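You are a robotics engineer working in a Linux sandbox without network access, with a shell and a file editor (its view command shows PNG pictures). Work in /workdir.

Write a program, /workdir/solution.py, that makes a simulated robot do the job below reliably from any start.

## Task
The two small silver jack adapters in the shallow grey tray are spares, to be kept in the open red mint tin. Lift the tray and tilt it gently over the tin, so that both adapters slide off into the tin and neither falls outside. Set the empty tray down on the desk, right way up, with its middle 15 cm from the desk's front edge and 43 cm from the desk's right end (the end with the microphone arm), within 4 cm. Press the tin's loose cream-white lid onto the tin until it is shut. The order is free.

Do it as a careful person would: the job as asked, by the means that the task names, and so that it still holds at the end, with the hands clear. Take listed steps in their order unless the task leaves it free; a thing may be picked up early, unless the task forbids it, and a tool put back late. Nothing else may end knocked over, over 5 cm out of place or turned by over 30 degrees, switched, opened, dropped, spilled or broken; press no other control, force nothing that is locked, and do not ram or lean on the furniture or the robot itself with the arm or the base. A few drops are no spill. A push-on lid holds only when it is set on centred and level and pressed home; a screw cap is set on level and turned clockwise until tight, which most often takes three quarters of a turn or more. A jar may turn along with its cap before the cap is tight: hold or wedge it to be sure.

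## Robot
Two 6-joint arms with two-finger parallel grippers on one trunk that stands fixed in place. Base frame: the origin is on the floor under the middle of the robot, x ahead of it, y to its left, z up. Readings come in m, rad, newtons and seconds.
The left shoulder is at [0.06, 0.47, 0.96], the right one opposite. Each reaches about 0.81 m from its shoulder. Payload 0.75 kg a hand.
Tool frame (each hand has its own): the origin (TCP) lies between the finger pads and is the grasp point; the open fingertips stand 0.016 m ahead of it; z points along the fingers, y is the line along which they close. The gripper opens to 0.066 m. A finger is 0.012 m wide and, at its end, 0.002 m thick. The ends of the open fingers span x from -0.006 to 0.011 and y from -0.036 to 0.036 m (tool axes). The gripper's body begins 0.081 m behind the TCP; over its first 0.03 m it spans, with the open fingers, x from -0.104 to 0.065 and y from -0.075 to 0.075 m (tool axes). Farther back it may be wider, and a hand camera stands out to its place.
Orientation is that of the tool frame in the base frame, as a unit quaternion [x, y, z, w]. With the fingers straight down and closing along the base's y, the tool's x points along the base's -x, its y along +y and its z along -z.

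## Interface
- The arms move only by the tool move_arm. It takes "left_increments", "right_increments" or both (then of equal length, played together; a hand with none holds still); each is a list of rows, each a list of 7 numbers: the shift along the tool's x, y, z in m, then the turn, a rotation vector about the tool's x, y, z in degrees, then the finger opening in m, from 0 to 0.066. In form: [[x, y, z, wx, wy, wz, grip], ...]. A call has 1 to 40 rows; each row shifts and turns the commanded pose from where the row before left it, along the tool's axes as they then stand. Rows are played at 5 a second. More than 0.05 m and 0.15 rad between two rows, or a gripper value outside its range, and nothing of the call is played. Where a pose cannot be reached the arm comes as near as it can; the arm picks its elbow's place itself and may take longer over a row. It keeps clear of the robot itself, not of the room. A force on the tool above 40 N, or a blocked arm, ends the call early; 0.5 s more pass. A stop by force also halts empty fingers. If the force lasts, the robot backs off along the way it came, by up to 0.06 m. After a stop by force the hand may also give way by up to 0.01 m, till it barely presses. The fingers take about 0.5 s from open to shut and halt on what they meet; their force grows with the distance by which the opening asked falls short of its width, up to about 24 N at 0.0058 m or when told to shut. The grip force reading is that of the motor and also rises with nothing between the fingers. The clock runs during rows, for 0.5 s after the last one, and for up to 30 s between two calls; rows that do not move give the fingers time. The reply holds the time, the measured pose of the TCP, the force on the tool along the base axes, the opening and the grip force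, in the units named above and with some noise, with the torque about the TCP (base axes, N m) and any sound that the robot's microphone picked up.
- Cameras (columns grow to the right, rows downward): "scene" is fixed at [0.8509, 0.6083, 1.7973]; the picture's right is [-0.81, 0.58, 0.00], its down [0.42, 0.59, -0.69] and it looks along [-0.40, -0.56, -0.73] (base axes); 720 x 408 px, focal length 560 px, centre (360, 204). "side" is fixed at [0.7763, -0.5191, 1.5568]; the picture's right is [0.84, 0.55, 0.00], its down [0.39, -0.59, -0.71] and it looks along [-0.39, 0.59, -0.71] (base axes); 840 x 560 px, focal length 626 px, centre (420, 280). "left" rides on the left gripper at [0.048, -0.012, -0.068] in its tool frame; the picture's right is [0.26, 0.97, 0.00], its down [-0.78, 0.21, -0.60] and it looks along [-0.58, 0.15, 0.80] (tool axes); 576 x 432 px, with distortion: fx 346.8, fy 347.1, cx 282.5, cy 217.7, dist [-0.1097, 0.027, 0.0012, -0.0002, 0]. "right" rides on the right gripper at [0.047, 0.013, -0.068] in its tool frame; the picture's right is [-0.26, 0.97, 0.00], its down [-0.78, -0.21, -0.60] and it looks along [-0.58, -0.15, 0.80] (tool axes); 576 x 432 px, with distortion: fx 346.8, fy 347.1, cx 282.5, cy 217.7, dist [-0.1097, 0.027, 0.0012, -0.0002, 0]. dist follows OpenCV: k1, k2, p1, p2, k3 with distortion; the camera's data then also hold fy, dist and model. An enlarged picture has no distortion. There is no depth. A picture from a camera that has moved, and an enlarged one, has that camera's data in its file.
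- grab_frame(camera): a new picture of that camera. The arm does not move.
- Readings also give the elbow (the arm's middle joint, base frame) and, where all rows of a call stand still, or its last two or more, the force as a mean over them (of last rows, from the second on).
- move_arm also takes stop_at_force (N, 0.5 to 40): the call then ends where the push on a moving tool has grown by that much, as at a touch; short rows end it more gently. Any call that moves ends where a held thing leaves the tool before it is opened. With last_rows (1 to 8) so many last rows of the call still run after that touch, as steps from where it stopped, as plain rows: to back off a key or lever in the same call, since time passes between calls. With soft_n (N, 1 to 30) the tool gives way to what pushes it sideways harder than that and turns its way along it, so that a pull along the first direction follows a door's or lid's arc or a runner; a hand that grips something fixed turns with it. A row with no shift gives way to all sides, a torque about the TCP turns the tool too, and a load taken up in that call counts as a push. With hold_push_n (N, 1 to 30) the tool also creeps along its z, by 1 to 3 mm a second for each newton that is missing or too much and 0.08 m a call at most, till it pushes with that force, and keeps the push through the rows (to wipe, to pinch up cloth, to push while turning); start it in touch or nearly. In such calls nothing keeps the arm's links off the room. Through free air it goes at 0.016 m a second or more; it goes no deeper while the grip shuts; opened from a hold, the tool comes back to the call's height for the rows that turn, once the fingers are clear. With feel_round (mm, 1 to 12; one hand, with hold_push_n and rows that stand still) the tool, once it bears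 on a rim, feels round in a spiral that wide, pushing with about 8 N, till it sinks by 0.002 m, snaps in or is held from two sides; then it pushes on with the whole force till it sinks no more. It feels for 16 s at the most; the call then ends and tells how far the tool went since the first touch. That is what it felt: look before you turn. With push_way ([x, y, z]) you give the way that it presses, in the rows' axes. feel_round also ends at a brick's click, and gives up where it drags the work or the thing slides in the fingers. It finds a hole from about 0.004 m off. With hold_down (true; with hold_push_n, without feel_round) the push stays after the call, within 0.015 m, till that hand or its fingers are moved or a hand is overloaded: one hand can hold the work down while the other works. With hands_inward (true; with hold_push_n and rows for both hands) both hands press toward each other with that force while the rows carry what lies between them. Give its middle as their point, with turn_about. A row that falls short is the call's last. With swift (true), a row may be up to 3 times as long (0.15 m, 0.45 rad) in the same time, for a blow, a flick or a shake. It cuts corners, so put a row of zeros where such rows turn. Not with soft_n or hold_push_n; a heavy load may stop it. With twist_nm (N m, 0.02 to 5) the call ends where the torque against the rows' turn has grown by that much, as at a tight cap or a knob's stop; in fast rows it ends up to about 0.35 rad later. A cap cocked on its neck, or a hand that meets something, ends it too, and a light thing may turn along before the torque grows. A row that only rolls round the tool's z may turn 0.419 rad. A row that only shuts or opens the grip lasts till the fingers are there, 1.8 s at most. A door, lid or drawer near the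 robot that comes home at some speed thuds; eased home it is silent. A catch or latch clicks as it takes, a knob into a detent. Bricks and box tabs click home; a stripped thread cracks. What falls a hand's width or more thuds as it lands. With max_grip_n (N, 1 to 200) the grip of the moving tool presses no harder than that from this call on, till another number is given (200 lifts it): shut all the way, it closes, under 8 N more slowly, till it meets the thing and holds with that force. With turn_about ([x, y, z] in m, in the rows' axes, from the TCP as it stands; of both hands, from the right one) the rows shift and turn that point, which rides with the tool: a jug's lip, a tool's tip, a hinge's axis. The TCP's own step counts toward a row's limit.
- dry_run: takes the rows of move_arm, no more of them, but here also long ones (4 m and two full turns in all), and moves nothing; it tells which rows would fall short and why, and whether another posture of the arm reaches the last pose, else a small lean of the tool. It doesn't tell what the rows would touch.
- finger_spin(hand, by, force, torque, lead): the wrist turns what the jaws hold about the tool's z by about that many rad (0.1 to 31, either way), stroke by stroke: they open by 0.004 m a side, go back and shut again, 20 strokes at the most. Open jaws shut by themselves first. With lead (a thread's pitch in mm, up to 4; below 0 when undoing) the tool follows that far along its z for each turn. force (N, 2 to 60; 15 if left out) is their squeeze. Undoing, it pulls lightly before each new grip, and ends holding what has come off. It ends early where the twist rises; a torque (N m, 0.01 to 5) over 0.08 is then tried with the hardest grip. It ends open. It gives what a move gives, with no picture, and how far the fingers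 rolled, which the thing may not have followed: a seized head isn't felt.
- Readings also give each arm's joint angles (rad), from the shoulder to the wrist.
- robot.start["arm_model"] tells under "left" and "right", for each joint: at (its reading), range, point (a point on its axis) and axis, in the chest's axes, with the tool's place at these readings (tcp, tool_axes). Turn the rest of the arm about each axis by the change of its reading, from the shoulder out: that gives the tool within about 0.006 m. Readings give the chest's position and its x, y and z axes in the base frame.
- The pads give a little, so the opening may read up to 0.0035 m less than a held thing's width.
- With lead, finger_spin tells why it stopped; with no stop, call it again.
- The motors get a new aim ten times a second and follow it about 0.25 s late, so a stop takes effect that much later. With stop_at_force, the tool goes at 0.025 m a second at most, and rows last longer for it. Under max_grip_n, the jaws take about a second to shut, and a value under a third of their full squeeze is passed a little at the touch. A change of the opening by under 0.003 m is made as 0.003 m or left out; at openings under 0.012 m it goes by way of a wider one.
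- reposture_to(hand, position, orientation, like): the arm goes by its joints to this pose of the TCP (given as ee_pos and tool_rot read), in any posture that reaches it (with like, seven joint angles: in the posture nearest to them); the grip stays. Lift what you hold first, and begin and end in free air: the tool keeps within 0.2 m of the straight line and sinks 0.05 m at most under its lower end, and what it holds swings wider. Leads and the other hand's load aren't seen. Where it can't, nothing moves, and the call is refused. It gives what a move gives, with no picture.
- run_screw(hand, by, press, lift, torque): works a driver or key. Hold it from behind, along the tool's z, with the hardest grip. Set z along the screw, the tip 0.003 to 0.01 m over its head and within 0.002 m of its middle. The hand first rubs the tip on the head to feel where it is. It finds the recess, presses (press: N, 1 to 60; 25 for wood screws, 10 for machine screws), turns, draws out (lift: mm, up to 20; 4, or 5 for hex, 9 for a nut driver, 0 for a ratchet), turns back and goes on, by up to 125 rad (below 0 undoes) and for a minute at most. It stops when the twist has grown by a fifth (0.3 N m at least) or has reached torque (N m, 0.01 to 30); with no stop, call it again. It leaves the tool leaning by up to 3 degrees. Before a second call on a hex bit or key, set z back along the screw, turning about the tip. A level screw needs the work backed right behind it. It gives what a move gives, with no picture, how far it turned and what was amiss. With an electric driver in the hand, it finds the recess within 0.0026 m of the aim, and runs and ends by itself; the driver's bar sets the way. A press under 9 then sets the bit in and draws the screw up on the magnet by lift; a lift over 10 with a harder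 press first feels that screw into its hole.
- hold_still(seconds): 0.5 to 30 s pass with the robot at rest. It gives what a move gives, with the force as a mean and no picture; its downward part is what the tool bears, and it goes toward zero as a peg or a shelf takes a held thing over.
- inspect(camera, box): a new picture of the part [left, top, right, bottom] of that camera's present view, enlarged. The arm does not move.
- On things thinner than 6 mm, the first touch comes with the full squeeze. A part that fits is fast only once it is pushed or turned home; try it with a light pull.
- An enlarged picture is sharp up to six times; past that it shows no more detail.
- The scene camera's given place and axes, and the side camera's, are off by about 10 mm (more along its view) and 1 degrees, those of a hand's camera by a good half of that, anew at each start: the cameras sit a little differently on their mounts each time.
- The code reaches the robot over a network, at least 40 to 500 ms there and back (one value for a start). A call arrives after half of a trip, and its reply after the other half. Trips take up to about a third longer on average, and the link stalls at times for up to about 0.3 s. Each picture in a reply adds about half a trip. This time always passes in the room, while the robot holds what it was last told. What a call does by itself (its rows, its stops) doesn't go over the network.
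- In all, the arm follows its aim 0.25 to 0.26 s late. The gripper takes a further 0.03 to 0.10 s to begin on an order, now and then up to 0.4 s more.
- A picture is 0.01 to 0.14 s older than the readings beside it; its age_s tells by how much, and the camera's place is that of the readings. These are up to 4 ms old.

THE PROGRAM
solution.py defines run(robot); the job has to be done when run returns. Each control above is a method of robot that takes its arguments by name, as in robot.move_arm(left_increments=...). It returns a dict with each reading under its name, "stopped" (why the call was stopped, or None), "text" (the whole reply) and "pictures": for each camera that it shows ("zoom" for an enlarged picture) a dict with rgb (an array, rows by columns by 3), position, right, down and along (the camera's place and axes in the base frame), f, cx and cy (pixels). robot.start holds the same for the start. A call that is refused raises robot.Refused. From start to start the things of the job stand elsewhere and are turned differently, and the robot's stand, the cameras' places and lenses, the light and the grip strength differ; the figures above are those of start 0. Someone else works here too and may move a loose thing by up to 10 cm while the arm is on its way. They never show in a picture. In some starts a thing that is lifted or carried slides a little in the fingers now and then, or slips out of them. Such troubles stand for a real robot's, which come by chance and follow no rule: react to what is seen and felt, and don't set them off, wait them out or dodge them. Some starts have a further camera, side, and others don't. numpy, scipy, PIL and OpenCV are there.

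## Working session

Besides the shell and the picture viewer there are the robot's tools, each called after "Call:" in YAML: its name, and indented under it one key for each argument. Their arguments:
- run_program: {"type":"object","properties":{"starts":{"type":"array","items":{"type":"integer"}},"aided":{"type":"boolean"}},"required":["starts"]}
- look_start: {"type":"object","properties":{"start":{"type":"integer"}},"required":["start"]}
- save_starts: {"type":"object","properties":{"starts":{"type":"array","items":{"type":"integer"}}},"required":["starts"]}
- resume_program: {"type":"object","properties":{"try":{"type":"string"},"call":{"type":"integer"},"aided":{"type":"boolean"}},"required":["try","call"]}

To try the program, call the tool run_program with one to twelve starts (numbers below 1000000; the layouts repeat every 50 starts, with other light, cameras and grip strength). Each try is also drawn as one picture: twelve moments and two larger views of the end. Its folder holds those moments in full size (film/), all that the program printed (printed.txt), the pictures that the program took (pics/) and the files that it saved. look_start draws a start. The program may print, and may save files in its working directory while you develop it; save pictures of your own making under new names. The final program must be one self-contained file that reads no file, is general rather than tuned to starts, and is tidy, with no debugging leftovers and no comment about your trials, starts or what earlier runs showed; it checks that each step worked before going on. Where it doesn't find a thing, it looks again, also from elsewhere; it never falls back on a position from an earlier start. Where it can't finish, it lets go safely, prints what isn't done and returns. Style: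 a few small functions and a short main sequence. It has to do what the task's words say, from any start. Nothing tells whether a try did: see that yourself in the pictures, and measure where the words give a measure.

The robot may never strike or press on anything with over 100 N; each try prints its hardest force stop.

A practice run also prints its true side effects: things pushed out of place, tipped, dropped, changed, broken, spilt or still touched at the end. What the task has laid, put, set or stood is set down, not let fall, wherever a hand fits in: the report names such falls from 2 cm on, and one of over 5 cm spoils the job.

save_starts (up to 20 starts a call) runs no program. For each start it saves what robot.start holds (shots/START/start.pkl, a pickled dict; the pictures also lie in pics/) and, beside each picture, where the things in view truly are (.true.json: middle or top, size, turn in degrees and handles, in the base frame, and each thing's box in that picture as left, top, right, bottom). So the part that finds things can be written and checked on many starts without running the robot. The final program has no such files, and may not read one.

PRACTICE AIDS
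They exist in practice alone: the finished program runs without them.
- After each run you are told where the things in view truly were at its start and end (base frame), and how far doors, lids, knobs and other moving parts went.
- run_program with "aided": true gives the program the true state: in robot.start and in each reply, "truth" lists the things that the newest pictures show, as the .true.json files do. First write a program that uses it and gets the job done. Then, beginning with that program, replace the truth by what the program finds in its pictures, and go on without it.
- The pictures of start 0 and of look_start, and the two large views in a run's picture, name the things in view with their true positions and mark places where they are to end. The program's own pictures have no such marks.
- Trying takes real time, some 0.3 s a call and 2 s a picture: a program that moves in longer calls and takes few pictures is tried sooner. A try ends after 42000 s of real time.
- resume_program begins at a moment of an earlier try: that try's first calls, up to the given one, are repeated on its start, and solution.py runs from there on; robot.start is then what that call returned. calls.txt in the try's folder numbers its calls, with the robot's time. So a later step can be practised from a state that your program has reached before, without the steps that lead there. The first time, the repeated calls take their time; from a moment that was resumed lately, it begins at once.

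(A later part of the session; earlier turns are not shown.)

```bash
cd /workdir && sed -n 420,900p solution.py
```

```text
                return facing(origin @ shift(x, y) @ turn('z', angle), near)
    raise Trouble('no adapter is seen on the desk')


def desk_corner(picture, tray):
    """The desk's front right corner, x pointing away, seen in the plane that the tray lies on."""
    xs, ys, edges = np.arange(-0.35, -0.04, 0.002), np.arange(-0.48, 0, 0.002), []
    for angle in np.arange(-9, 9.1, 0.5):
        plane = tray @ turn('z', angle - heading(tray))
        light = overhead(picture, lambda r, g, b: np.log(g + 10), plane, xs, ys)
        wood = overhead(picture, woodiness, plane, xs, ys) > 0.2
        top = np.exp(2 * np.minimum(light - np.median(light[wood]), 0))  # a shelf below is darker
        rise = (light[4:] - light[:-4]) * (wood * top)[4:]
        rise = np.nansum(rise, 1) / np.maximum(np.isfinite(rise).sum(1), 0.4 * len(ys))
        edges.append((rise.max(), plane @ shift(xs[2 + rise.argmax()])))
    rise, front = max(edges, key=lambda edge: edge[0])
    xs, ys = np.arange(0.01, 0.035, 0.002), np.arange(-0.75, 0, 0.002)
    strip = overhead(picture, redness, front, xs, ys).mean(0)
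    on_desk = binary_opening(strip > 0.55 * np.percentile(np.nan_to_num(strip), 90), np.ones(5))
    end = on_desk.argmax()
    if rise < 0.28 or end < 6 or np.isnan(strip[end - 6]):
        raise Trouble('the edges of the desk are not seen')
    return front @ shift(y=ys[end] - 0.014)  # the wood's colour ends short of the desk's end


def adapters_along(picture, tray):
    """The x of the adapter toward the tray's -y and of the other one; None if it is empty."""
    xs, ys = np.arange(-0.066, 0.066, 0.001), np.arange(-0.046, 0.046, 0.001)
    image = np.nan_to_num(overhead(picture, darkness, tray @ shift(z=0.008), xs, ys))
    lines = np.uint8(cv2.morphologyEx(image, cv2.MORPH_TOPHAT, np.ones((9, 9))) > 0.13)
    blob = cv2.morphologyEx(lines, cv2.MORPH_CLOSE, np.ones((9, 9)), borderValue=0)
    blob = cv2.morphologyEx(blob, cv2.MORPH_OPEN, np.ones((5, 5)), borderValue=0)
    x = xs[np.nonzero(blob.T)[1]]
    return [half.mean() for half in np.array_split(x, 2)] if len(x) > 80 else None


def holds_two(picture, tin):
    """Whether there are more narrow dark marks on the tin's floor than one adapter can cover."""
    xs, ys = np.linspace(-0.029, 0.029, 59), np.linspace(-0.021, 0.021, 43)
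    image = overhead(picture, lambda r, g, b: -np.log(b + 25), tin @ shift(z=0.005), xs, ys)
    disc = cv2.getStructuringElement(cv2.MORPH_ELLIPSE, (11, 11))
    marks = cv2.morphologyEx(np.pad(np.nan_to_num(image), 11), cv2.MORPH_TOPHAT, disc) > 0.4
    bars = (np.int32(cv2.boxPoints(((30.5, 30.5), (12, 52), angle))) for angle in range(0, 180, 5))
    return all(marks.sum() - cv2.filter2D(1.0 * marks, -1, cover).max() > 40
               for cover in (cv2.fillConvexPoly(np.zeros((61, 61)), bar, 1) for bar in bars))


def red_unchanged(before, after):
    """The share of a picture's red pixels that are about as bright in a later one."""
    change = np.log((after.rgb[..., 0] + 10) / (before.rgb[..., 0] + 10))
    return np.mean(np.abs(change[before.colour(redness) > 0.3]) < 0.3)


# ---------------------------------------------------------------- moving an arm

OPEN = 0.066
LIFT = shift(z=0.025)  # things are carried low, so that a slip does no harm
SIGN = {'left': -1, 'right': 1}
STRAIGHT = 49  # the elbow's angle below which the arm is hard to steer
# How far at least each joint's command leads it while its angle falls, and while it rises.
FRICTION = np.array([[-0.05, -1.7, -0.3, 0, -0.1, 0], [0.1, 0.5, 0.3, 0, 0.1, 0]])


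def shoulder(side):
    return np.array([0.06, -0.47 * SIGN[side], 0.96])


def tool_pose(side, q):
    """The tool pose of six joint angles."""
    return (shift(*shoulder(side)) @ turn('z', q[0]) @ turn('y', q[1]) @ shift(0.0596, 0, 0.3)
            @ turn('y', q[2]) @ shift(z=0.3) @ turn('z', q[3]) @ turn('y', q[4])
            @ turn('z', q[5]) @ shift(z=0.2))


def joint_angles(side, T):
    """The joint angles of a tool pose, with the elbow up and the wrist bent down."""
    wrist = apply(T, (0, 0, -0.2)) - shoulder(side)
    upper, offset = np.hypot(0.0596, 0.3), np.arctan2(0.0596, 0.3)
    bend = np.arccos(np.clip((wrist @ wrist - upper ** 2 - 0.09) / (0.6 * upper), -1, 1))
    lift = (np.arctan2(norm(wrist[:2]), wrist[2]) - offset
            - np.arctan2(0.3 * np.sin(bend), upper + 0.3 * np.cos(bend)))
    arm = np.degrees([np.arctan2(wrist[1], wrist[0]), lift, bend + offset])
    M = (turn('z', arm[0]) @ turn('y', arm[1] + arm[2])).T @ T
    return np.r_[arm, np.degrees([np.arctan2(M[1, 2], M[0, 2]), np.arccos(np.clip(M[2, 2], -1, 1)),
                                  np.arctan2(M[2, 1], -M[2, 0])])]


def forearm(side, T):
    """Points along the forearm and the wrist at a tool pose."""
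    q = joint_angles(side, T)
    elbow = apply(turn('z', q[0]) @ turn('y', q[1]), (0.0596, 0, 0.3)) + shoulder(side)
    wrist, palm = apply(T, [(0, 0, -0.2), (0, 0, -0.1)])
    return np.r_[np.linspace(elbow, wrist, 12), np.linspace(wrist, palm, 4)]


def stretch(side, *poses):
    """A cost for a straight elbow on a way through the poses; inf if they are out of range."""
    way = [poses[0]] + [T for A, B in zip(poses, poses[1:]) for T in between(A, B, 0.04)]
    q = np.array([joint_angles(side, T) for T in way])
    inside = (q > [-160, -95, 37, -160, 14, -160]) & (q < [160, 66, 170, 160, 120, 160])
    if inside.all() and np.all(np.abs(np.diff(q, axis=0)) < 60):
        return max(62 - q[:, 2].min(), 0) + 3 * max(STRAIGHT - q[:, 2].min(), 0)
    return np.inf


class Ear:
    """Follows the lid by its sounds: it snaps home and pops loose."""

    def __init__(self):
        self.shut = False

    def listen(self, reading):
        for sound in re.findall('snap|pop', reading['text'].partition('heard:')[2]):
            self.shut = sound == 'snap'


class Arm:
    """One arm with its gripper and its camera."""

    def __init__(self, robot, side, ear):
        self.robot, self.side, self.ear, self.reading = robot, side, ear, robot.start
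        self.command, self.opening = self.pose, OPEN
        self.trail = []  # the poses through which the held thing has been carried
        self.low = False  # whether the fingers are down among the things
        self.lens = Picture(robot.start['pictures'][side])
        self.mount = self.given_mount = inv(self.pose) @ self.lens.pose

    @property
    def pose(self):
        return frame(Rotation.from_quat(self.reading[self.side + '_tool_rot']).as_matrix(),
                     self.reading[self.side + '_ee_pos'])

    @property
    def width(self):
        return self.reading[self.side + '_width']

    @property
    def push(self):
        """The upward force on the tool."""
        return self.reading[self.side + '_contact_force'][2]

    @property
    def joints(self):
        return joint_angles(self.side, self.pose)

    @property
    def lag(self):
        """How far each joint trails its command; the shoulder's lag grows as the tool rests."""
        return joint_angles(self.side, self.command) - self.joints

    @property
    def holding(self):
        return bool(self.trail) and self.width > 0.001

    def play(self, way, rest):
        """Command the poses of a way, then rest for some rows. Returns why it stopped early."""
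        rows, shut = [], self.ear.shut
        for T in way:
            step, self.command = inv(self.command) @ T, T
            rows.append([*step[:3, 3], *np.degrees(rotation_vector(step)), self.opening])
        rows = np.array(rows + [[0] * 6 + [self.opening]] * rest).tolist()
        for k in range(0, len(rows), 40):
            self.reading = self.robot.move_arm(**{self.side + '_increments': rows[k:k + 40]})
            self.ear.listen(self.reading)
            if self.reading['stopped']:
                self.command = self.pose
                return self.reading['stopped']
            if 'out of reach' in self.reading['text']:
                self.anchor()
                break
        return 'made the lid pop loose' if shut and not self.ear.shut else None

    def anchor(self):
        """Command the present pose anew, since the robot has cut a move short."""
        self.command, side = self.pose, self.side
        with suppress(self.robot.Refused):
            self.reading = self.robot.reposture_to(
                hand=side, position=self.reading[side + '_ee_pos'],
                orientation=self.reading[side + '_tool_rot'],
                like=self.reading[side + '_joint angles'])

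    def move(self, goal=None, speed=0.12, rest=1):
        """Move in a straight line. With a straight elbow, friction alone can read as a blow."""
        for _ in range(3):
            stop = self.play([] if goal is None else between(self.command, goal, speed / 5), rest)
            if not stop:
                return
            if 'force' not in stop or self.joints[2] > STRAIGHT:
                break
        raise Trouble(f'the {self.side} arm has {stop}')

    def nudge(self, goal, speed=0.06):
        """Move to a goal nearby, commanding beyond it what the joints lose to sag and friction."""
        aim, lag = joint_angles(self.side, goal), self.lag
        lag = np.where(aim < self.joints - 0.12, np.minimum(lag, FRICTION[0]), lag)
        lag = np.where(aim > self.joints + 0.12, np.maximum(lag, FRICTION[1]), lag)
        self.move(tool_pose(self.side, aim + lag), speed=speed, rest=0)

    def follow(self, *poses):
        """Carry what the hand holds through the poses, and remember them for the way back."""
        for pose in poses:
            self.nudge(pose, speed=0.08)
            self.trail.append(pose)

    def settle(self, goal, within=0.0015, height=0.003):
        """Nudge the tool until it is read at the goal, or bears on something above it."""
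        for _ in range(6):
            rise = (goal - self.pose)[2, 3]
            if (apart(goal, self.pose) < within and abs(rise) < height
                    and norm(rotation_vector(inv(self.pose) @ goal)) < 0.01 + 7 * within):
                break
            if rise < 0 and self.lag[1] > 2:
                break
            self.nudge(goal)

    def sink(self, line, step):
        """Nudge the tool a step down the vertical through a pose. Returns how far it went."""
        height = self.pose[2, 3]
        self.nudge(shift(z=height - step - line[2, 3]) @ line)
        return height - self.pose[2, 3]

    def touch_down(self, goal, within=0.0015):
        """Come down on a goal whose height is roughly known, until the tool rests lightly."""
        self.low, sunk = True, []
        self.settle(shift(z=0.017) @ goal, within, height=0.005)
        while self.pose[2, 3] > goal[2, 3] - 0.03 and len(sunk) < 20:
            sunk.append(self.sink(goal, 0.004))
            early = max((self.pose - goal)[2, 3] - 0.006, 0)  # friction stalls it too
            stalled = len(sunk) > 1 and sum(sunk[-2:]) < 0.003 and self.lag[1] > 1.15 + 60 * early
            if stalled or self.push > 22:
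                eased = self.joints + self.lag * 0.8 / max(self.lag[1], 0.8)
                return self.move(tool_pose(self.side, eased), rest=0)
        raise Trouble(f'the {self.side} hand feels nothing to rest on')

    def press(self):
        """Push straight down on what the tool rests on; less hard once that has snapped home."""
        command, pose = self.command, self.pose
        with suppress(Trouble):  # a stop by force is a full press too
            for _ in range(10):
                if self.push < (20 if self.ear.shut else 32):
                    self.sink(pose, 0.008)
            self.move(rest=2)
            self.move(command, speed=0.06, rest=0)

    def set_fingers(self, opening):
        self.opening = opening
        self.move(rest=4)

    def grip(self, width):
        """Shut the fingers on a thing of a known width."""
        self.low = True
        self.set_fingers(0)
        if self.width > width + 0.002:  # a finger sticks on what it rests on
            self.nudge(shift(z=0.002) @ self.pose)
            self.move(rest=4)
        if not 0.88 * width - 0.001 < self.width < 1.08 * width + 0.003:
            raise Trouble(f'the {self.side} hand has missed its grasp')
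        self.trail = [self.pose]

    def lift(self, height=0.025):
        self.settle(shift(z=height) @ self.pose, within=0.005, height=0.005)
        self.move()

    def put(self, goal, within=0.004):
        """Set down what the hand holds and withdraw. Returns the pose in which it let go."""
        self.touch_down(goal, within)
        rest, self.trail = self.pose, []
        self.set_fingers(min(self.width + 0.025, OPEN))
        self.settle(shift(z=0.03) @ rest, within=0.004, height=0.008)
        self.move(hover(rest))
        self.low = False
        return rest

    def let_go(self):
        """Take what the hand holds back the way it came and set it down; lift an empty hand."""
        if self.holding:
            for pose in [self.pose, *self.trail[::-1]]:
                self.nudge(LIFT @ pose, speed=0.08)
            self.put(self.trail[0])
        elif self.low and self.pose[2, 3] < 0.95:
            self.set_fingers(min(self.width + 0.025, OPEN))
            self.nudge(hover(inv(LIFT) @ self.pose if self.trail else self.pose))
        self.trail, self.low = [], False

    def look(self, shape=None, at=None, margin=0.02):
        """A picture from the hand's camera: all of its view, or enlarged on a shape at a pose."""
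        if shape is None:
            data = self.robot.grab_frame(camera=self.side)['pictures'][self.side]
        else:
            self.lens.pose = self.pose @ self.mount
            pixels, size = self.lens.project(apply(at, shape.hulls[0])), self.lens.rgb.shape[1::-1]
            half = (np.ptp(pixels, axis=0) / 2 + margin * self.lens.scale(at)) / size
            half = np.multiply(size, np.clip(half.max(), 0.09, 0.5))
            middle = np.clip((pixels.min(0) + pixels.max(0)) / 2, half, size - half)
            box = [int(x) for x in (*(middle - half), *(middle + half))]
            data = self.robot.inspect(camera=self.side, box=box)['pictures']['zoom']
        picture = Picture(data)
        picture.pose = picture.pose @ inv(self.given_mount) @ self.mount
        return picture

    def calibrate(self, poses):
        """Find how the camera truly sits on the hand, from the open fingers in its picture."""
        self.opening = OPEN
        for pose in poses:
            self.move(pose, rest=2)
            picture = self.look()
            tool, seen = fit_fingers(picture, self.pose, self.width)
            if seen > 0.7:
                self.mount = inv(tool) @ picture.pose
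                return
        raise Trouble(f'the {self.side} camera does not make out its fingers')

    def viewpoint(self, T):
        """The pose from which the camera sees a thing from close by, clear of the fingers."""
        x, y, _ = T[:3, 3] - shoulder(self.side)
        lean = np.interp(np.hypot(x, y), (0.66, 0.78), (20, 35))
        tool = hand(0, 0, 0, np.degrees(np.arctan2(y, x)), lean)
        return shift(*(T[:3, 3] - apply(tool @ self.mount, (0, -0.035, 0.24)))) @ tool

    def aimed(self, eye, target, roll=np.eye(4)):
        """The pose that puts the camera at eye, with the target in the middle of its picture."""
        x, y, z = np.subtract(target, eye)
        camera = (shift(*eye) @ turn('z', np.degrees(np.arctan2(y, x)))
                  @ turn('y', np.degrees(np.arctan2(np.hypot(x, y), z))) @ turn('z', 90))
        return camera @ roll @ inv(self.mount)


# ---------------------------------------------------------------- handling things

DESK = 0.8  # the height of its top, roughly; each grasp and each setting down feels for it
ON_TIN = shift(z=TIN.height)
PARK = {'left': hand(0.24, 0.3, 1.02, -40, 10), 'right': hand(0.22, -0.28, 0.97, 40, 15)}
HAND_BODY = np.array([*product((-0.04, 0.04), (-0.075, 0.075), (-0.081, -0.11)),
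                      *product((-0.104, 0.07), (-0.04, 0.04), (-0.07, -0.13))])
# The microphone hangs here, as seen from the front edge of the desk (Handler.front).
MICROPHONE = np.linspace((0.175, -0.16, 0.378), (0.208, -0.078, 0.455), 5)
# The views of a search: how far the camera and its aim are shifted toward the other arm's side.
SEARCH_VIEWS = (0, 0), (0, 0.12), (-0.1, 0), (0, -0.12), (0.06, 0)
# A way to move a thing: the arm, its pose in the thing's frame, the width between its fingers,
# the poses that the thing is to pass, and a cost for ranking.
Plan = namedtuple('Plan', 'side grasp width way cost', defaults=[0])


def sight(arm, shape, guess, least, span=0.02, **options):
    """A thing's pose from an enlarged picture of the place where it should be."""
    T, seen = fit(arm.look(shape, guess, span + 0.01), shape, guess, span, **options)
    if seen < least:
        raise Trouble(f'the {shape.name} is not seen where it should be')
    return T


def find(arm, shape, near, radius, least=0.55):
    """A thing's pose, if it stands upright within a radius of near and in the camera's view."""
    picture = arm.look()
    if shape is ADAPTER:
        return spot_adapter(picture, near, radius)
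    turns = range(0, 180, 10) if shape is TIN else (-5, 0, 5)
    for guess in (*spots(picture, shape, near, radius), near):
        wary = shape is LID and apart(guess, near) > 0.035  # other things are white too
        with suppress(Trouble):
            T = sight(arm, shape, guess, 0.72 if wary else least, 0.025, turns=turns, shown=1)
            standing = tilt(T) < 15 and abs((T - near)[2, 3]) < 0.05
            if standing and (not wary or reddish_below(arm.look(LID, T, 0.035), T)):
                return facing(T, near)
    raise Trouble(f'the {shape.name} is not seen standing near its place')


def close_in(arm, shape, T, grasp):
    """Lower the open fingers round a tall thing, after a last look. Returns the pose it saw."""
    above = shift(z=0.03) @ grasp
    arm.settle(T @ above, height=0.006)
    arm.move(rest=2)
    with suppress(Trouble):
        T = sight(arm, shape, T, 0.5, 0.006, sway=0.02)
    arm.low = True
    arm.settle(T @ above, height=0.006)
    arm.settle(T @ grasp)
    if (arm.pose - T @ grasp)[2, 3] > 0.01:
        raise Trouble(f'a finger has landed on the {shape.name}')
    return T


class Handler:
    """Finds, grasps and carries things with the two arms."""

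    def __init__(self, robot):
        self.ear = Ear()
        self.arms = {side: Arm(robot, side, self.ear) for side in SIGN}
        self.at = {}  # where each thing was last seen
        self.homes = {}  # which arm first saw each thing from close by, and where
        self.front = frame()  # on the desk's front edge, once that has been measured

    def note(self, shape, T, like):
        """Keep a seen pose, set level at the height of another."""
        self.at[shape.name] = shift(z=(like - T)[2, 3]) @ level(T)

    def park(self, arm):
        """Take an empty hand up and back, beside the desk's things."""
        if not np.allclose(arm.command, PARK[arm.side]):
            arm.opening = OPEN
            if arm.command[2, 3] < 0.92:
                arm.move(arm.viewpoint(shift(*arm.command[:2, 3], DESK + 0.02)), rest=0)
            arm.move(PARK[arm.side])

    def use(self, side):
        """An arm, once the other one is out of its way."""
        self.park(self.arms['left' if side == 'right' else 'right'])
        return self.arms[side]

    def search(self, arm, shape, radius, *places):
        """Look for a thing round some places, from above the robot and from several sides."""
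        arm.opening, sign = OPEN, SIGN[arm.side]
        for (aside, pan), near in product(SEARCH_VIEWS, places):
            eye = 0.12, sign * (min(sign * near[1, 3], -0.07) + aside), 1.15
            arm.move(arm.aimed(eye, near[:3, 3] + (0, sign * pan, 0)), rest=2)
            with suppress(Trouble):
                T = find(arm, shape, near, radius)
                if T[0, 3] > self.front[0, 3] - 0.015:  # else it is something below the desk
                    return self.note(shape, T, near)
        raise Trouble(f'the {shape.name} is not found')

    def examine(self, arm, shape):
        """A thing's pose as an arm sees it from close by; it is searched for if it is gone."""
        arm.opening = OPEN
        for _ in range(3):
            near = self.at[shape.name]
            arm.move(arm.viewpoint(near @ shift(z=shape.height / 2)), rest=2)
            try:
                T = find(arm, shape, near, 0.14)
            except Trouble:
                on_tin = [ON_TIN @ self.at['tin']] if shape is LID else []
                self.search(arm, shape, 0.25, shift(z=DESK - near[2, 3]) @ near, *on_tin)
                continue
            self.note(shape, T, near)
            if apart(T, near) < 0.05:
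                self.homes.setdefault(shape.name, (arm.side, self.at[shape.name]))
                return T
        raise Trouble(f'the {shape.name} is not seen from close by')

    def strain(self, side, *poses):
        """Like stretch, and inf too if the arm would meet the desk, its shelf or its gear."""
        x, y, z = np.vstack([apply(inv(self.front) @ T, HAND_BODY) for T in poses]).T
        floor = np.select([x > 0.378, y > 0.43, x > 0.28], [0.18, 0.095, 0.06], 0.03)
        limb = np.vstack([forearm(side, T) for T in poses])
        gap = cdist(limb, apply(self.front, MICROPHONE)).min()
        if np.any(z < floor) or gap < 0.085:
            return np.inf
        return stretch(side, *poses) + 1000 * (max(x.max() - 0.355, 0) + max(0.1 - gap, 0))

    def grazes_tin(self, T):
        """Whether the hand's body comes close to the tin at a tool pose."""
        x, y, z = apply(inv(self.at['tin']) @ T, HAND_BODY).T
        return np.any((np.hypot(x, y) < 0.055) & (z < TIN.height + 0.02))

    def choose(self, shape, plans):
        """The easiest of the plans, or None if none can be carried out."""
        T, best, least = self.at[shape.name], None, np.inf
        for plan in sorted(plans, key=lambda plan: plan.cost):
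            if plan.cost < least:
                poses = [P @ plan.grasp for P in (T, LIFT @ T, *plan.way)]
                view = self.arms[plan.side].viewpoint(T)
                cost = (plan.cost + 200 * self.grazes_tin(poses[0])
                        + 2 * self.strain(plan.side, view, hover(poses[0]), *poses))
                if cost < least:
                    best, least = plan, cost
        return best

    def confirm(self, shape, plans):
        """An arm's easiest plan once it has seen the thing from close by, and the pose it saw."""
        first = self.choose(shape, plans()) or next(iter(plans()))
        for side in dict.fromkeys(plan.side for plan in (first, *plans())):
            T = self.examine(self.use(side), shape)
            plan = self.choose(shape, (plan for plan in plans() if plan.side == side))
            if plan:
                return plan, T
        raise Trouble(f'the {shape.name} is out of reach')

    def take(self, shape, plans):
        """Grasp a thing by the easiest plan. Returns that and the pose it was seen in."""
        plan, T = self.confirm(shape, plans)
        arm = self.arms[plan.side]
```

```bash
cd /workdir && sed -n 900,1360p solution.py
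```

```text
        arm = self.arms[plan.side]
        arm.opening = min(plan.width + 0.028, OPEN)
        if shape is ADAPTER:
            arm.move(hover(T @ plan.grasp) @ shift(0.03), rest=2)
            with suppress(Trouble):
                T = find(arm, shape, T, 0.03)
        else:
            arm.move(hover(T @ plan.grasp), rest=2)
            T = sight(arm, shape, T, 0.35, 0.015, sway=0.02)
        if (self.at[shape.name] @ plan.grasp)[2, 3] < DESK + 0.04:
            arm.touch_down(shift(z=DESK - T[2, 3]) @ T @ plan.grasp)
            T = shift(z=(arm.pose - T @ plan.grasp)[2, 3]) @ T
        else:
            T = close_in(arm, shape, T, plan.grasp)
        arm.grip(plan.width)
        return plan, T

    def carry(self, shape, plans, height=0.025):
        """Move a thing low over the desk. If it slips out, it is looked for below the hand."""
        plan, T = self.take(shape, plans)
        arm, start, goal = self.arms[plan.side], self.at[shape.name], plan.way[-1]
        T = shift(*(goal - T)[:2, 3]) @ T @ turn('z', heading(goal) - heading(start))
        end = shift(z=height) @ T @ plan.grasp
        try:
            arm.lift(height)
            slack = between(arm.pose, end, 0.015)[0]  # or the tool rises till the shoulder follows
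            arm.follow(slack, end)
            arm.put(T @ plan.grasp)
        except Trouble:
            if not arm.holding:
                self.note(shape, arm.pose @ inv(plan.grasp), start)
            raise
        self.at[shape.name] = goal


# ---------------------------------------------------------------- the job

TRAY_GOAL = shift(0.15, 0.43)  # from the desk's front right corner
TRAY_TURN = turn('z', 65)  # how the tray is turned at its goal
WORK = turn('z', 85)  # how the tin is turned while it is filled and shut
POUR_GRASP = pinch(-(TRAY.length - TRAY_WALL) / 2, 0, TRAY_FLOOR + 0.012, -90, -25)
# Views of the desk: its front edge's angle above the camera's axis, and the way from its end.
DESK_VIEWS = ((26, 0.24), (27, 0.22), (23, 0.21), (29, 0.25),
              (20, 0.22), (31, 0.23), (24, 0.27), (28, 0.19))
DESK_ROLL = turn('z', 22)  # of the camera, to bring the tray above the fingers in its picture
TILTS = (65, 70, 78, 86, 93, 100, 107, 114, 120)  # the tray's rim holds the adapters back till late
LEANS = (10, 20, 30, 40, 50)
WALLS = (0, 90, 180, 270)
# A grasp near the middle keeps a thing from swinging. One near its end reaches farther, and lets
# the camera see past it.
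MIDDLE, END = 0.007, 0.02


def cross_grasp(back, z, flip, lean, skew=0):
    """A grasp across the tin or its lid, some way back from its middle."""
    return turn('z', flip) @ pinch(-back, 0, z, skew, lean)


def wall_grasp(shape, thickness, z, wall, flip, lean):
    """A pinch of the wall at the heading wall; on the tin past its middle, to clear the next."""
    across = shape.width if wall % 180 else shape.length
    past = 0.008 * np.sign(flip) if shape is TIN else 0
    return turn('z', wall) @ pinch((across - thickness) / 2, past, z, flip, lean)


def tipped(angle):
    """The tray tilted toward its lip (the wall at +y), with that at y = 0 and its foot at z = 0."""
    tray = turn('x', -angle)
    low = apply(tray, TRAY.hulls[0])[:, 2].min()
    lip = apply(tray, (0, TRAY.width / 2 - TRAY_WALL, TRAY.height))
    return shift(0, -lip[1], -low) @ tray


def pouring(angle, along=None):
    """The tray's pose in the tin's frame, with the adapter that is due to leave over the opening.

    The one farther from the lip comes to lie on the other and leaves first.
    """
    first, second = along or (0, 0)
    x = first + (second - first) * np.interp(angle, (100, 114), (0.2, 0.8))
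    gap = np.interp(angle, (65, 86), (0.032, 0.015))
    return shift(-x, -0.011, TIN.height + gap) @ tipped(angle)


def pour_way(tray, tin, angle):
    """The tray's way from the desk to above the tin; it stays level and low till it is near."""
    lip = tray @ inv(tipped(0))
    near = shift(-0.02, (tin - lip)[1, 3] - 0.15) @ lip
    return [LIFT @ tray, *(LIFT @ near @ tipped(a) for a in (0, angle / 2, angle)),
            shift(z=0.1) @ near @ tipped(angle), tin @ pouring(angle)]


class Job(Handler):
    """The steps of the job. Each raises Trouble unless it worked, and may then be tried again."""

    def __init__(self, robot):
        super().__init__(robot)
        self.faults = Trouble, robot.Refused, ValueError, cv2.error  # a picture may be unusable
        self.goal = None  # the tray's
        self.along = None  # where the adapters were last seen in the tray
        self.tilted = False  # whether pouring has begun
        self.both_in = False  # whether both adapters have been seen in the tin

    @property
    def emptied(self):
        return self.tilted and self.along is None

    @property
    def lid_on_tin(self):
        return self.at['lid'][2, 3] > DESK + 0.03

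    # ------------------------------------------------------------ finding the things

    def survey(self):
        """Calibrate the hands' cameras; find the tray and its goal, the lid and the tin."""
        for side, xs in (('right', (0.19, 0.23, 0.15)), ('left', (0.29, 0.25, 0.33))):
            self.arms[side].calibrate(hand(x, -0.21 * SIGN[side], 1.08, -20, 5) for x in xs)
        self.search(self.arms['right'], TRAY, 0.25, shift(0.45, -0.13, DESK) @ TRAY_TURN)
        self.goal = self.measure_desk()
        self.front = shift(*self.goal[:3, 3]) @ shift(-0.15, 0.115)
        front, arm = self.front[0, 3], self.use('left')
        self.search(arm, LID, 0.2, shift(front + 0.1, 0.15, DESK))
        self.search(arm, TIN, 0.25, shift(front + 0.18, 0.05, DESK))
        self.examine(arm, LID)

    def view_desk(self, corner, pitch, aside, least, slack):
        """The tray and the desk's corner in one view, aimed by where the corner should be."""
        arm, x, y, height = self.use('right'), 0.11, corner[1, 3] + aside, 0.42
        ahead = height * np.tan(np.arctan2(corner[0, 3] - x, height) + np.radians(pitch))
        self.park(arm)
        arm.opening = 0
        arm.move(arm.aimed((x, y, DESK + height), (x + ahead, y, DESK), DESK_ROLL), rest=3)
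        tray, picture = find(arm, TRAY, self.at['tray'], 0.14, least), arm.look()
        if abs(picture.height(tray) - picture.height(shift(z=DESK - 0.005))) > slack:
            raise Trouble('the tray is not seen at the height of the desk')
        return tray, desk_corner(picture, tray)

    def measure_desk(self):
        """The tray's goal, from two views of the desk that agree and a close one of the tray."""
        corner, ways = shift(-0.16, -0.54) @ self.at['tray'], []
        for limits, view in product(((0.65, 0.013), (0.55, 0.022)), DESK_VIEWS):
            with suppress(Trouble):
                tray, corner = self.view_desk(corner, *view, *limits)
                way = (TRAY_GOAL - inv(corner) @ tray)[:2, 3]
                if any(norm(way - earlier) < 0.012 for earlier in ways):
                    return shift(*self.at['tray'][:2, 3] + way, DESK) @ TRAY_TURN
                self.examine_tray()
                ways.append(way)
        raise Trouble('the tray and the edges of the desk are not seen together')

    def examine_tray(self):
        """See from close by where the tray stands and what lies in it."""
        arm = self.use('right')
        T = facing(self.examine(arm, TRAY), TRAY_TURN)
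        self.at['tray'] = facing(self.at['tray'], T)
        self.along = adapters_along(arm.look(TRAY, T, 0.005), T)

    # ------------------------------------------------------------ placing the tray and the tin

    def tray_plans(self):
        """Ways to take the tray to its goal; best by a short wall, where no adapter rolls."""
        way = [LIFT @ LIFT @ self.goal, self.goal]
        for lean, wall, flip in product((20, 35, 50), WALLS, (90, -90)):
            grasp = wall_grasp(TRAY, TRAY_WALL, TRAY_FLOOR + 0.012, wall, flip, lean)
            yield Plan('right', grasp, TRAY_WALL, way, lean + wall % 180)

    def place_tray(self):
        """Shift the tray until it is seen at its goal."""
        for _ in range(4):
            self.examine_tray()
            miss = inv(self.goal) @ self.at['tray']
            if norm(miss[:2, 3]) < 0.022 and (self.emptied or abs(heading(miss)) < 12):
                return
            self.carry(TRAY, self.tray_plans, 0.01)
        raise Trouble('the tray does not get to its goal')

    def bother(self, tin):
        """How hard it is to fill and shut the tin at a pose: 0 at best, inf if impossible."""
        tin = facing(tin, WORK)
        lid = ON_TIN @ tin @ cross_grasp(END, 0.011, 180, 30)
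        crowding = max(0.17 - apart(tin, self.at['tray']), 0.115 - apart(tin, self.at['lid']), 0)
        if abs(heading(tin) - heading(WORK)) > 12 or tin[0, 3] < 0.4 or crowding > 0.035:
            return np.inf
        return (600 * crowding + self.strain('left', LIFT @ lid, lid)
                + self.strain('right', *(tin @ pouring(a) @ POUR_GRASP for a in TILTS[1::4])))

    def tin_plans(self):
        """Ways to take the tin, across it or else by a wall, to the place of least bother."""
        ys = sorted(np.arange(-0.1, 0.07, 0.01), key=abs)
        places = [shift(x, y, DESK) @ WORK for x in (0.43, 0.455) for y in ys]
        bother, work = min(((self.bother(T), T) for T in places), key=lambda pair: pair[0])
        goals = work, work @ turn('z', 180)
        for skew, lean, side, goal in product((0, 12, -12), LEANS, SIGN, goals):
            way, cost = [LIFT @ goal, goal], lean + 2 * abs(skew) + bother
            for back, flip in product((MIDDLE, END), (0, 180)):
                grasp = cross_grasp(back, 0.052, flip, lean, skew)
                yield Plan(side, grasp, TIN.width, way, cost + 20 * (back == END))
            for wall, flip in product(WALLS, (90 + skew, -90 + skew)):
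                grasp = wall_grasp(TIN, TIN_WALL, 0.062, wall, flip, lean)
                yield Plan(side, grasp, TIN_WALL, way, cost + 60)

    def ready_tin(self):
        """Bring the tin to where both arms reach it well."""
        for _ in range(4):
            if self.bother(self.at['tin']) < 25:
                self.examine(self.use('left'), TIN)
                if self.bother(self.at['tin']) < 25 and self.choose(LID, self.lid_plans()):
                    return
            self.carry(TIN, self.tin_plans)
        raise Trouble('the tin does not get to a good place')

    # ------------------------------------------------------------ pouring

    def pour_plans(self):
        """The one way to take the tray for pouring."""
        tray, tin = self.at['tray'], facing(self.at['tin'], WORK)
        return [Plan('right', POUR_GRASP, TRAY_WALL, pour_way(tray, tin, TILTS[0]))]

    def pour(self):
        """Tilt the tray over the tin and set it down again."""
        self.ready_tin()
        arm, tin = self.use('right'), facing(self.at['tin'], WORK)
        arm.move(arm.viewpoint(tin @ shift(z=TIN.height / 2)), rest=2)
        tin = level(find(arm, TIN, tin, 0.06))
        _, home = self.take(TRAY, self.pour_plans)
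        self.tilted = True
        tin, grasp = self.tilt_tray(home, shift(z=(home - tin)[2, 3] + 0.01) @ tin)
        tin = shift(z=0.02) @ tin
        way = tin @ pouring(TILTS[-1], self.along), *pour_way(home, tin, 90)[::-1]
        arm.follow(*(T @ grasp for T in way))
        arm.put(home @ grasp)

    def adapter_plans(self, place):
        """Ways to take an adapter from the desk to a place."""
        for lean, flip, goal in product(LEANS[:3], (0, 180), (place, place @ turn('z', 180))):
            grasp = turn('z', flip) @ pinch(0, 0, 0.011, 0, lean)
            yield Plan('right', grasp, ADAPTER.width, [LIFT @ goal, goal], lean)

    def gather(self):
        """Lay adapters that have fallen on the desk back into the tray, side by side."""
        arm = self.use('right')
        for _ in range(2):
            try:
                self.search(arm, ADAPTER, 0.25, self.at['tray'], self.at['tin'])
                self.examine(arm, ADAPTER)
            except Trouble:
                return
            self.examine_tray()
            place = self.at['tray'] @ shift(np.clip(np.mean(self.along or 0), -0.04, 0.04))
            self.carry(ADAPTER, partial(self.adapter_plans, place))

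    def fill_tin(self):
        """Pour until both adapters are seen in the tin, or none is left on the tray or the desk."""
        if self.tilted:
            self.gather()
            self.place_tray()  # that frees an adapter which leans on it
            self.gather()
        self.place_tray()
        if not self.emptied:
            self.pour()
            self.examine_tray()
            self.both_in = self.emptied and self.look_into_tin()
            if not self.both_in:
                raise Trouble('the adapters are not both seen in the tin')

    def watch_tin(self, angle):
        """The tin as the left camera sees it from where a tray with that tilt is not edge-on."""
        arm, near = self.arms['left'], facing(self.at['tin'], WORK)
        eye = (0.24, 0.15, 0.24) if angle < 90 else (0.19, 0.2, 0.21)
        arm.move(arm.aimed(apply(near, eye), apply(near, (0, -0.025, 0.155))), rest=2)
        tin = find(arm, TIN, near, 0.05)
        if apart(tin, near) > 0.03:
            raise Trouble('the tin has been moved')
        return tin

    def tilt_tray(self, home, tin):
        """Tilt the held tray step by step, each time until the left camera sees it in its place.

        Returns the tin's pose and the grasp on the tray as they then hold for the right arm.
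        """
        arm, grasp = self.arms['right'], POUR_GRASP
        self.watch_tin(TILTS[0])
        arm.lift()
        arm.follow(*(T @ grasp for T in pour_way(home, tin, TILTS[0])[1:]))
        for angle in TILTS:
            aim, span = pouring(angle, self.along), 0.03 if angle < 75 else 0.015
            for tolerance in (0.008, 0.01, 0.012, 0.015):
                arm.nudge(tin @ aim @ grasp, speed=0.05 if angle < 80 else 0.025)
                arm.settle(tin @ aim @ grasp, within=0.003)
                seen = self.watch_tin(angle)
                guess = seen @ inv(tin) @ arm.pose @ inv(grasp)
                tray = inv(seen) @ sight(self.arms['left'], TILTED_TRAY, guess, 0.3, span,
                                         turns=(-10, 0, 10, 20), axis='x')
                tin = shift(*(arm.pose - tin @ tray @ grasp)[:3, 3]) @ tin
                grasp = inv(tin @ tray) @ arm.pose
                if norm((tray - aim)[:3, 3]) < tolerance:
                    break
            else:
                raise Trouble('the tray does not get to its place over the tin')
        return tin, grasp

    def look_into_tin(self):
        """Whether both adapters are seen in the tin from straight above."""
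        tin = self.at['tin']
        arm, yaw = (self.use('right'), 0) if tin[1, 3] < 0.02 else (self.use('left'), 180)
        view, both = arm.viewpoint(tin @ shift(z=TIN.height / 2)), False
        arm.opening = OPEN
        arm.move(view, rest=0)
        for aside in (0, 0.01, -0.01):
            camera = shift(*tin[:3, 3] + (aside, 0, 0.22)) @ turn('z', yaw) @ turn('x', 180)
            above = camera @ inv(arm.mount)
            if not both and stretch(arm.side, view, above) < np.inf:
                arm.move(above)
                arm.settle(above, 0.004, 0.01)
                arm.move(rest=2)
                with suppress(Trouble):
                    tin = sight(arm, TIN, tin, 0.5, 0.025)
                    both = holds_two(arm.look(TIN, tin), tin)
        arm.move(view, rest=0)
        return both

    # ------------------------------------------------------------ shutting the tin

    def lid_plans(self):
        """Ways to take the lid, from the desk or from the tin, to above the tin."""
        above = LIFT @ (self.at['lid'] if self.lid_on_tin else ON_TIN @ self.at['tin'])
        risen = shift(z=(above - self.at['lid'])[2, 3]) @ self.at['lid']
        for lean, flip in product(LEANS, (0, 180)):
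            goal = facing(above, WORK) @ turn('z', 180 + flip)
            yield Plan('left', cross_grasp(END, 0.011, flip, lean), LID.width, [risen, goal], lean)

    def set_lid(self, plan, T):
        """Set the held lid on the tin, steered by the camera's view of both. Returns its pose."""
        arm, sunk = self.arms['left'], shift(z=(T - self.at['lid'])[2, 3])
        grasp = inv(sight(arm, HELD_LID, arm.pose @ inv(plan.grasp), 0.3, 0.008)) @ arm.pose
        tin, span = sunk @ plan.way[-1] @ inv(LIFT @ ON_TIN), 0.025
        backed_off = tin @ ON_TIN @ shift(z=0.008) @ grasp @ shift(z=-0.02)
        arm.follow(sunk @ plan.way[0] @ grasp, backed_off)
        for _ in range(5):
            arm.move(rest=2)
            lid = sight(arm, HELD_LID, arm.pose @ inv(grasp), 0.3, 0.006)
            tin = sight(arm, SHADED_TIN, tin, 0.4, span, hidden=apply(lid, AROUND_LID))
            grasp, span = inv(lid) @ arm.pose, 0.008
            goal = tin @ ON_TIN @ shift(z=0.016) @ grasp
            miss = inv(goal @ inv(grasp)) @ lid
            if norm(miss[:2, 3]) < 0.0012 and miss[2, 3] < 0.006 and abs(heading(miss)) < 1.5:
                break
            arm.settle(goal, 0.001, 0.004)
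        self.note(TIN, facing(tin, self.at['tin']), self.at['tin'])
        self.at['lid'] = ON_TIN @ self.at['tin']
        goal = shift(0, 0.001, -0.016) @ goal  # the arm creeps outward as it sinks
        return arm.put(goal, within=0.0015) @ inv(grasp)

    def press_lid(self, lid):
        """Press on the lid's middle with the shut fingers."""
        arm = self.arms['left']
        arm.set_fingers(0)
        top = shift(*lid[:3, 3]) @ pinch(0, 0, LID.height + 0.011, -55, 25)
        arm.touch_down(top)
        arm.press()
        arm.settle(LIFT @ top, 0.005, 0.008)

    def shut_tin(self):
        """Set the lid on the tin and press until it snaps; one that lifts the tin is shut."""
        if not self.lid_on_tin:
            self.ready_tin()
            self.both_in = self.both_in or self.look_into_tin()
        plan, T = self.take(LID, self.lid_plans)
        arm = self.arms['left']
        standing = arm.look()
        arm.lift()
        self.ear.shut = self.lid_on_tin and red_unchanged(standing, arm.look()) > 0.8
        if self.ear.shut:
            arm.put(T @ plan.grasp)
        else:
            self.press_lid(self.set_lid(plan, T))
        if not self.ear.shut:
            raise Trouble('the lid is not heard to snap home')

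    def return_plans(self, seen):
        """Ways to take the shut tin to its first place, or else a little short of it or turned.

        Failing those, the tin is only turned the way it stood, so that it can be grasped anew.
        """
        witness, place = self.homes['tin']
        swing = heading(inv(self.at['lid']) @ place)
        for side in SIGN:
            home = ON_TIN @ (place if side == witness else reread(place, seen, self.at['lid']))
            inward = (shoulder(side) - home[:3, 3])[:2]
            goals = [(shift(*short * inward / norm(inward)) @ home @ turn('z', angle),
                      2000 * short + 3 * abs(angle))
                     for short in (0, 0.012, 0.024, 0.034) for angle in (0, 10, -10, 20, -20)]
            goals += [(self.at['lid'] @ turn('z', swing / parts), 250 * parts)
                      for parts in (1, 2) if abs(swing) > 25 * parts]
            for (goal, cost), back, flip, lean in product(goals, (MIDDLE, END), (0, 180), LEANS):
                grasp = cross_grasp(back, 0.0001 * (lean - 30), flip, lean)  # on the lid's sides
                cost += lean + 20 * (back == END)
                yield Plan(side, grasp, LID.width, [LIFT @ goal, goal], cost)

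    def tin_at_home(self, distance, angle):
        """Whether the shut tin stands near its first place, for the arm that saw it there."""
        side, home = self.homes['tin']
        self.examine(self.use(side), LID)
        miss = inv(ON_TIN @ home) @ facing(self.at['lid'], home)
        return norm(miss[:3, 3]) < distance and abs(heading(miss)) < angle

    def return_tin(self):
        """Put the shut tin back where it stood, or as near to that as an arm reaches."""
        for limits in ((0.02, 12), (0.042, 25), (0.042, 25), (0.048, 28)):
            if not self.ear.shut:
                self.shut_tin()
            if self.tin_at_home(*limits):
                return
            self.carry(LID, partial(self.return_plans, self.at['lid']), 0.015)
        raise Trouble('the tin does not get back to its place')

    # ------------------------------------------------------------ trouble

    def attempt(self, step, tries=10):
        """Do a step; after trouble, let go safely and try it anew."""
        for _ in range(tries):
            try:
                step()
                return True
            except self.faults as trouble:
                print(f'Trouble: {trouble}.')
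                self.clear()
        return False

    def clear(self):
        """Free both hands and take them off the desk."""
        for arm in self.arms.values():
            for _ in range(3):
                with suppress(*self.faults):
                    arm.let_go()
                    self.park(arm)
                    break


def run(robot):
    job = Job(robot)
    steps = [(job.survey, 'finding the things'),
             (job.fill_tin, 'pouring the adapters into the tin'),
             (job.place_tray, 'setting the tray down at its goal'),
             (job.shut_tin, 'shutting the tin'),
             (job.return_tin, 'putting the tin back with its lid shut')]
    try:
        while steps and job.attempt(steps[0][0]):
            steps.pop(0)
    finally:
        job.clear()
    if steps:
        print(f'Not done: {", ".join(name for _, name in steps)}.')
    elif job.both_in:
        print('The job is done.')
    else:
        print('All steps are done, but the adapters could not both be made out in the tin.')
```

```bash
cd /workdir && cat runs/085_start345/printed.txt; ls runs/085_start345; ls runs/085_start345/pics | wc -l; cat runs/085_start345/calls.txt | head -300
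```

```text
Trouble: the right arm has stopped in row 11 (right hand): the held thing left the tool; the commanded pose is now the measured one.
Trouble: the right hand has missed its grasp.
Trouble: the right hand feels nothing to rest on.
Trouble: the right hand has missed its grasp.
Trouble: the right hand has missed its grasp.
Trouble: the right arm has stopped in row 5 (right hand): the held thing left the tool; the commanded pose is now the measured one.
Trouble: the tin is not seen where it should be.
Trouble: the adapters are not both seen in the tin.
All steps are done, but the adapters could not both be made out in the tin.
calls.txt
film
film.png
pics
printed.txt
solution.py
676
1 2.2 s move_arm
2 2.2 s grab_frame
3 4.7 s move_arm
4 4.7 s grab_frame
5 7.0 s move_arm
6 7.0 s grab_frame
7 7.3 s inspect
8 11.3 s move_arm
9 13.9 s move_arm
10 17.1 s move_arm
11 17.1 s grab_frame
12 17.3 s inspect
13 19.7 s grab_frame
14 24.3 s move_arm
15 24.3 s grab_frame
16 24.6 s inspect
17 27.0 s inspect
18 29.6 s move_arm
19 33.1 s move_arm
20 33.2 s grab_frame
21 33.4 s inspect
22 35.8 s grab_frame
23 39.1 s move_arm
24 41.7 s move_arm
25 41.8 s grab_frame
26 42.0 s inspect
27 42.3 s inspect
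28 44.1 s move_arm
29 44.2 s grab_frame
30 44.4 s inspect
31 48.2 s move_arm
32 48.3 s grab_frame
33 48.5 s inspect
34 51.1 s move_arm
35 53.7 s move_arm
36 53.7 s grab_frame
37 54.0 s inspect
38 56.2 s inspect
39 57.5 s move_arm
40 57.5 s grab_frame
41 57.8 s inspect
42 62.4 s move_arm
43 62.5 s inspect
44 65.0 s move_arm
45 65.8 s move_arm
46 66.5 s move_arm
47 67.3 s move_arm
48 68.1 s move_arm
49 68.8 s move_arm
50 69.6 s move_arm
51 70.4 s move_arm
52 71.9 s move_arm
53 73.3 s move_arm
54 74.3 s move_arm
55 75.0 s move_arm
56 75.8 s move_arm
57 78.0 s move_arm
58 78.9 s move_arm
59 79.7 s move_arm
60 80.5 s move_arm
61 81.3 s move_arm
62 82.0 s move_arm
63 82.8 s move_arm
64 83.6 s move_arm
65 85.1 s move_arm
66 86.7 s move_arm
67 87.7 s move_arm
68 90.4 s move_arm
69 90.5 s grab_frame
70 90.7 s inspect
71 93.1 s inspect
72 96.1 s move_arm
73 96.2 s grab_frame
74 96.4 s inspect
75 99.1 s move_arm
76 99.1 s inspect
77 100.5 s move_arm
78 101.4 s move_arm
79 102.4 s move_arm
80 102.5 s inspect
81 103.4 s move_arm
82 104.3 s move_arm
83 105.8 s move_arm
84 106.8 s move_arm
85 107.6 s move_arm
86 109.1 s move_arm
87 110.3 s move_arm
88 111.1 s move_arm
89 112.1 s move_arm
90 114.3 s move_arm
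91 115.7 s move_arm
92 116.4 s move_arm
93 117.2 s move_arm
94 118.1 s move_arm
95 118.8 s move_arm
96 119.6 s move_arm
97 120.4 s move_arm
98 121.1 s move_arm
99 121.9 s move_arm
100 123.5 s move_arm
101 125.0 s move_arm
102 126.0 s move_arm
103 128.0 s move_arm
104 130.7 s move_arm
105 133.9 s move_arm
106 134.0 s grab_frame
107 134.2 s inspect
108 137.6 s move_arm
109 140.6 s move_arm
110 140.7 s grab_frame
111 140.9 s inspect
112 144.1 s move_arm
113 144.2 s grab_frame
114 144.4 s inspect
115 150.2 s move_arm
116 150.3 s inspect
117 153.1 s move_arm
118 153.8 s move_arm
119 154.6 s move_arm
120 155.4 s move_arm
121 156.1 s move_arm
122 156.9 s move_arm
123 157.7 s move_arm
124 158.4 s move_arm
125 159.2 s move_arm
126 160.0 s move_arm
127 161.5 s move_arm
128 164.1 s move_arm
129 164.2 s grab_frame
130 164.4 s inspect
131 166.3 s move_arm
132 167.1 s move_arm
133 168.8 s move_arm
134 171.0 s move_arm
135 173.2 s move_arm
136 175.0 s move_arm
137 178.2 s move_arm
138 180.6 s move_arm
139 183.9 s move_arm
140 186.1 s move_arm
141 186.2 s grab_frame
142 190.5 s move_arm
143 190.5 s grab_frame
144 193.6 s move_arm
145 193.6 s grab_frame
146 193.9 s inspect
147 196.9 s inspect
148 199.9 s inspect
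149 202.8 s inspect
150 208.7 s move_arm
151 208.8 s grab_frame
152 209.1 s inspect
153 212.3 s inspect
154 215.5 s inspect
155 218.7 s inspect
156 223.6 s move_arm
157 223.6 s grab_frame
158 224.0 s inspect
159 230.5 s move_arm
160 230.6 s grab_frame
161 230.8 s inspect
162 233.8 s inspect
163 236.3 s move_arm
164 236.3 s grab_frame
165 238.6 s move_arm
166 238.8 s grab_frame
167 240.2 s move_arm
168 240.9 s move_arm
169 241.7 s move_arm
170 242.5 s move_arm
171 243.2 s move_arm
172 244.0 s move_arm
173 244.8 s move_arm
174 245.9 s move_arm
175 247.4 s move_arm
176 249.0 s move_arm
177 251.0 s move_arm
178 255.1 s move_arm
179 258.3 s move_arm
180 258.4 s grab_frame
181 259.6 s move_arm
182 259.7 s grab_frame
183 261.6 s move_arm
184 261.6 s grab_frame
185 262.9 s move_arm
186 263.0 s grab_frame
187 265.1 s move_arm
188 265.1 s grab_frame
189 269.5 s move_arm
190 269.6 s grab_frame
191 271.8 s move_arm
192 271.8 s grab_frame
193 272.1 s inspect
194 275.1 s inspect
195 277.3 s move_arm
196 277.4 s grab_frame
197 279.8 s move_arm
198 279.9 s grab_frame
199 281.3 s move_arm
200 282.1 s move_arm
201 283.4 s move_arm
202 284.2 s move_arm
203 285.3 s move_arm
204 286.0 s move_arm
205 287.0 s move_arm
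206 288.2 s move_arm
207 289.0 s move_arm
208 289.8 s move_arm
209 291.0 s move_arm
210 292.3 s move_arm
211 293.1 s move_arm
212 293.9 s move_arm
213 294.6 s move_arm
214 295.4 s move_arm
215 296.2 s move_arm
216 297.4 s move_arm
217 298.3 s move_arm
218 299.1 s move_arm
219 299.9 s move_arm
220 301.4 s move_arm
221 303.6 s move_arm
222 307.8 s move_arm
223 310.9 s move_arm
224 311.0 s grab_frame
225 312.2 s move_arm
226 312.3 s grab_frame
227 314.2 s move_arm
228 314.2 s grab_frame
229 315.5 s move_arm
230 315.6 s grab_frame
231 317.7 s move_arm
232 317.8 s grab_frame
233 322.1 s move_arm
234 322.1 s grab_frame
235 324.6 s move_arm
236 324.6 s grab_frame
237 324.9 s inspect
238 327.8 s inspect
239 330.0 s move_arm
240 330.1 s grab_frame
241 332.4 s move_arm
242 332.4 s grab_frame
243 333.8 s move_arm
244 334.6 s move_arm
245 335.5 s move_arm
246 336.2 s move_arm
247 337.0 s move_arm
248 337.8 s move_arm
249 339.3 s move_arm
250 340.9 s move_arm
251 342.9 s move_arm
252 344.6 s move_arm
253 347.8 s move_arm
254 351.0 s move_arm
255 351.0 s grab_frame
256 352.3 s move_arm
257 352.4 s grab_frame
258 354.2 s move_arm
259 354.3 s grab_frame
260 355.6 s move_arm
261 355.7 s grab_frame
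262 357.7 s move_arm
263 357.8 s grab_frame
264 362.1 s move_arm
265 362.2 s grab_frame
266 364.6 s move_arm
267 364.7 s grab_frame
268 364.9 s inspect
269 367.9 s inspect
270 370.2 s move_arm
271 370.2 s grab_frame
272 372.7 s move_arm
273 372.8 s grab_frame
274 374.1 s move_arm
275 374.9 s move_arm
276 375.7 s move_arm
277 376.4 s move_arm
278 377.2 s move_arm
279 378.0 s move_arm
280 378.8 s move_arm
281 379.5 s move_arm
282 381.1 s move_arm
283 382.7 s move_arm
284 384.6 s move_arm
285 386.8 s move_arm
286 390.0 s move_arm
287 393.1 s move_arm
288 393.2 s grab_frame
289 394.5 s move_arm
290 394.5 s grab_frame
291 396.4 s move_arm
292 396.5 s grab_frame
293 397.7 s move_arm
294 397.8 s grab_frame
295 399.8 s move_arm
296 399.9 s grab_frame
297 404.1 s move_arm
298 404.2 s grab_frame
299 406.6 s move_arm
300 406.7 s grab_frame
```

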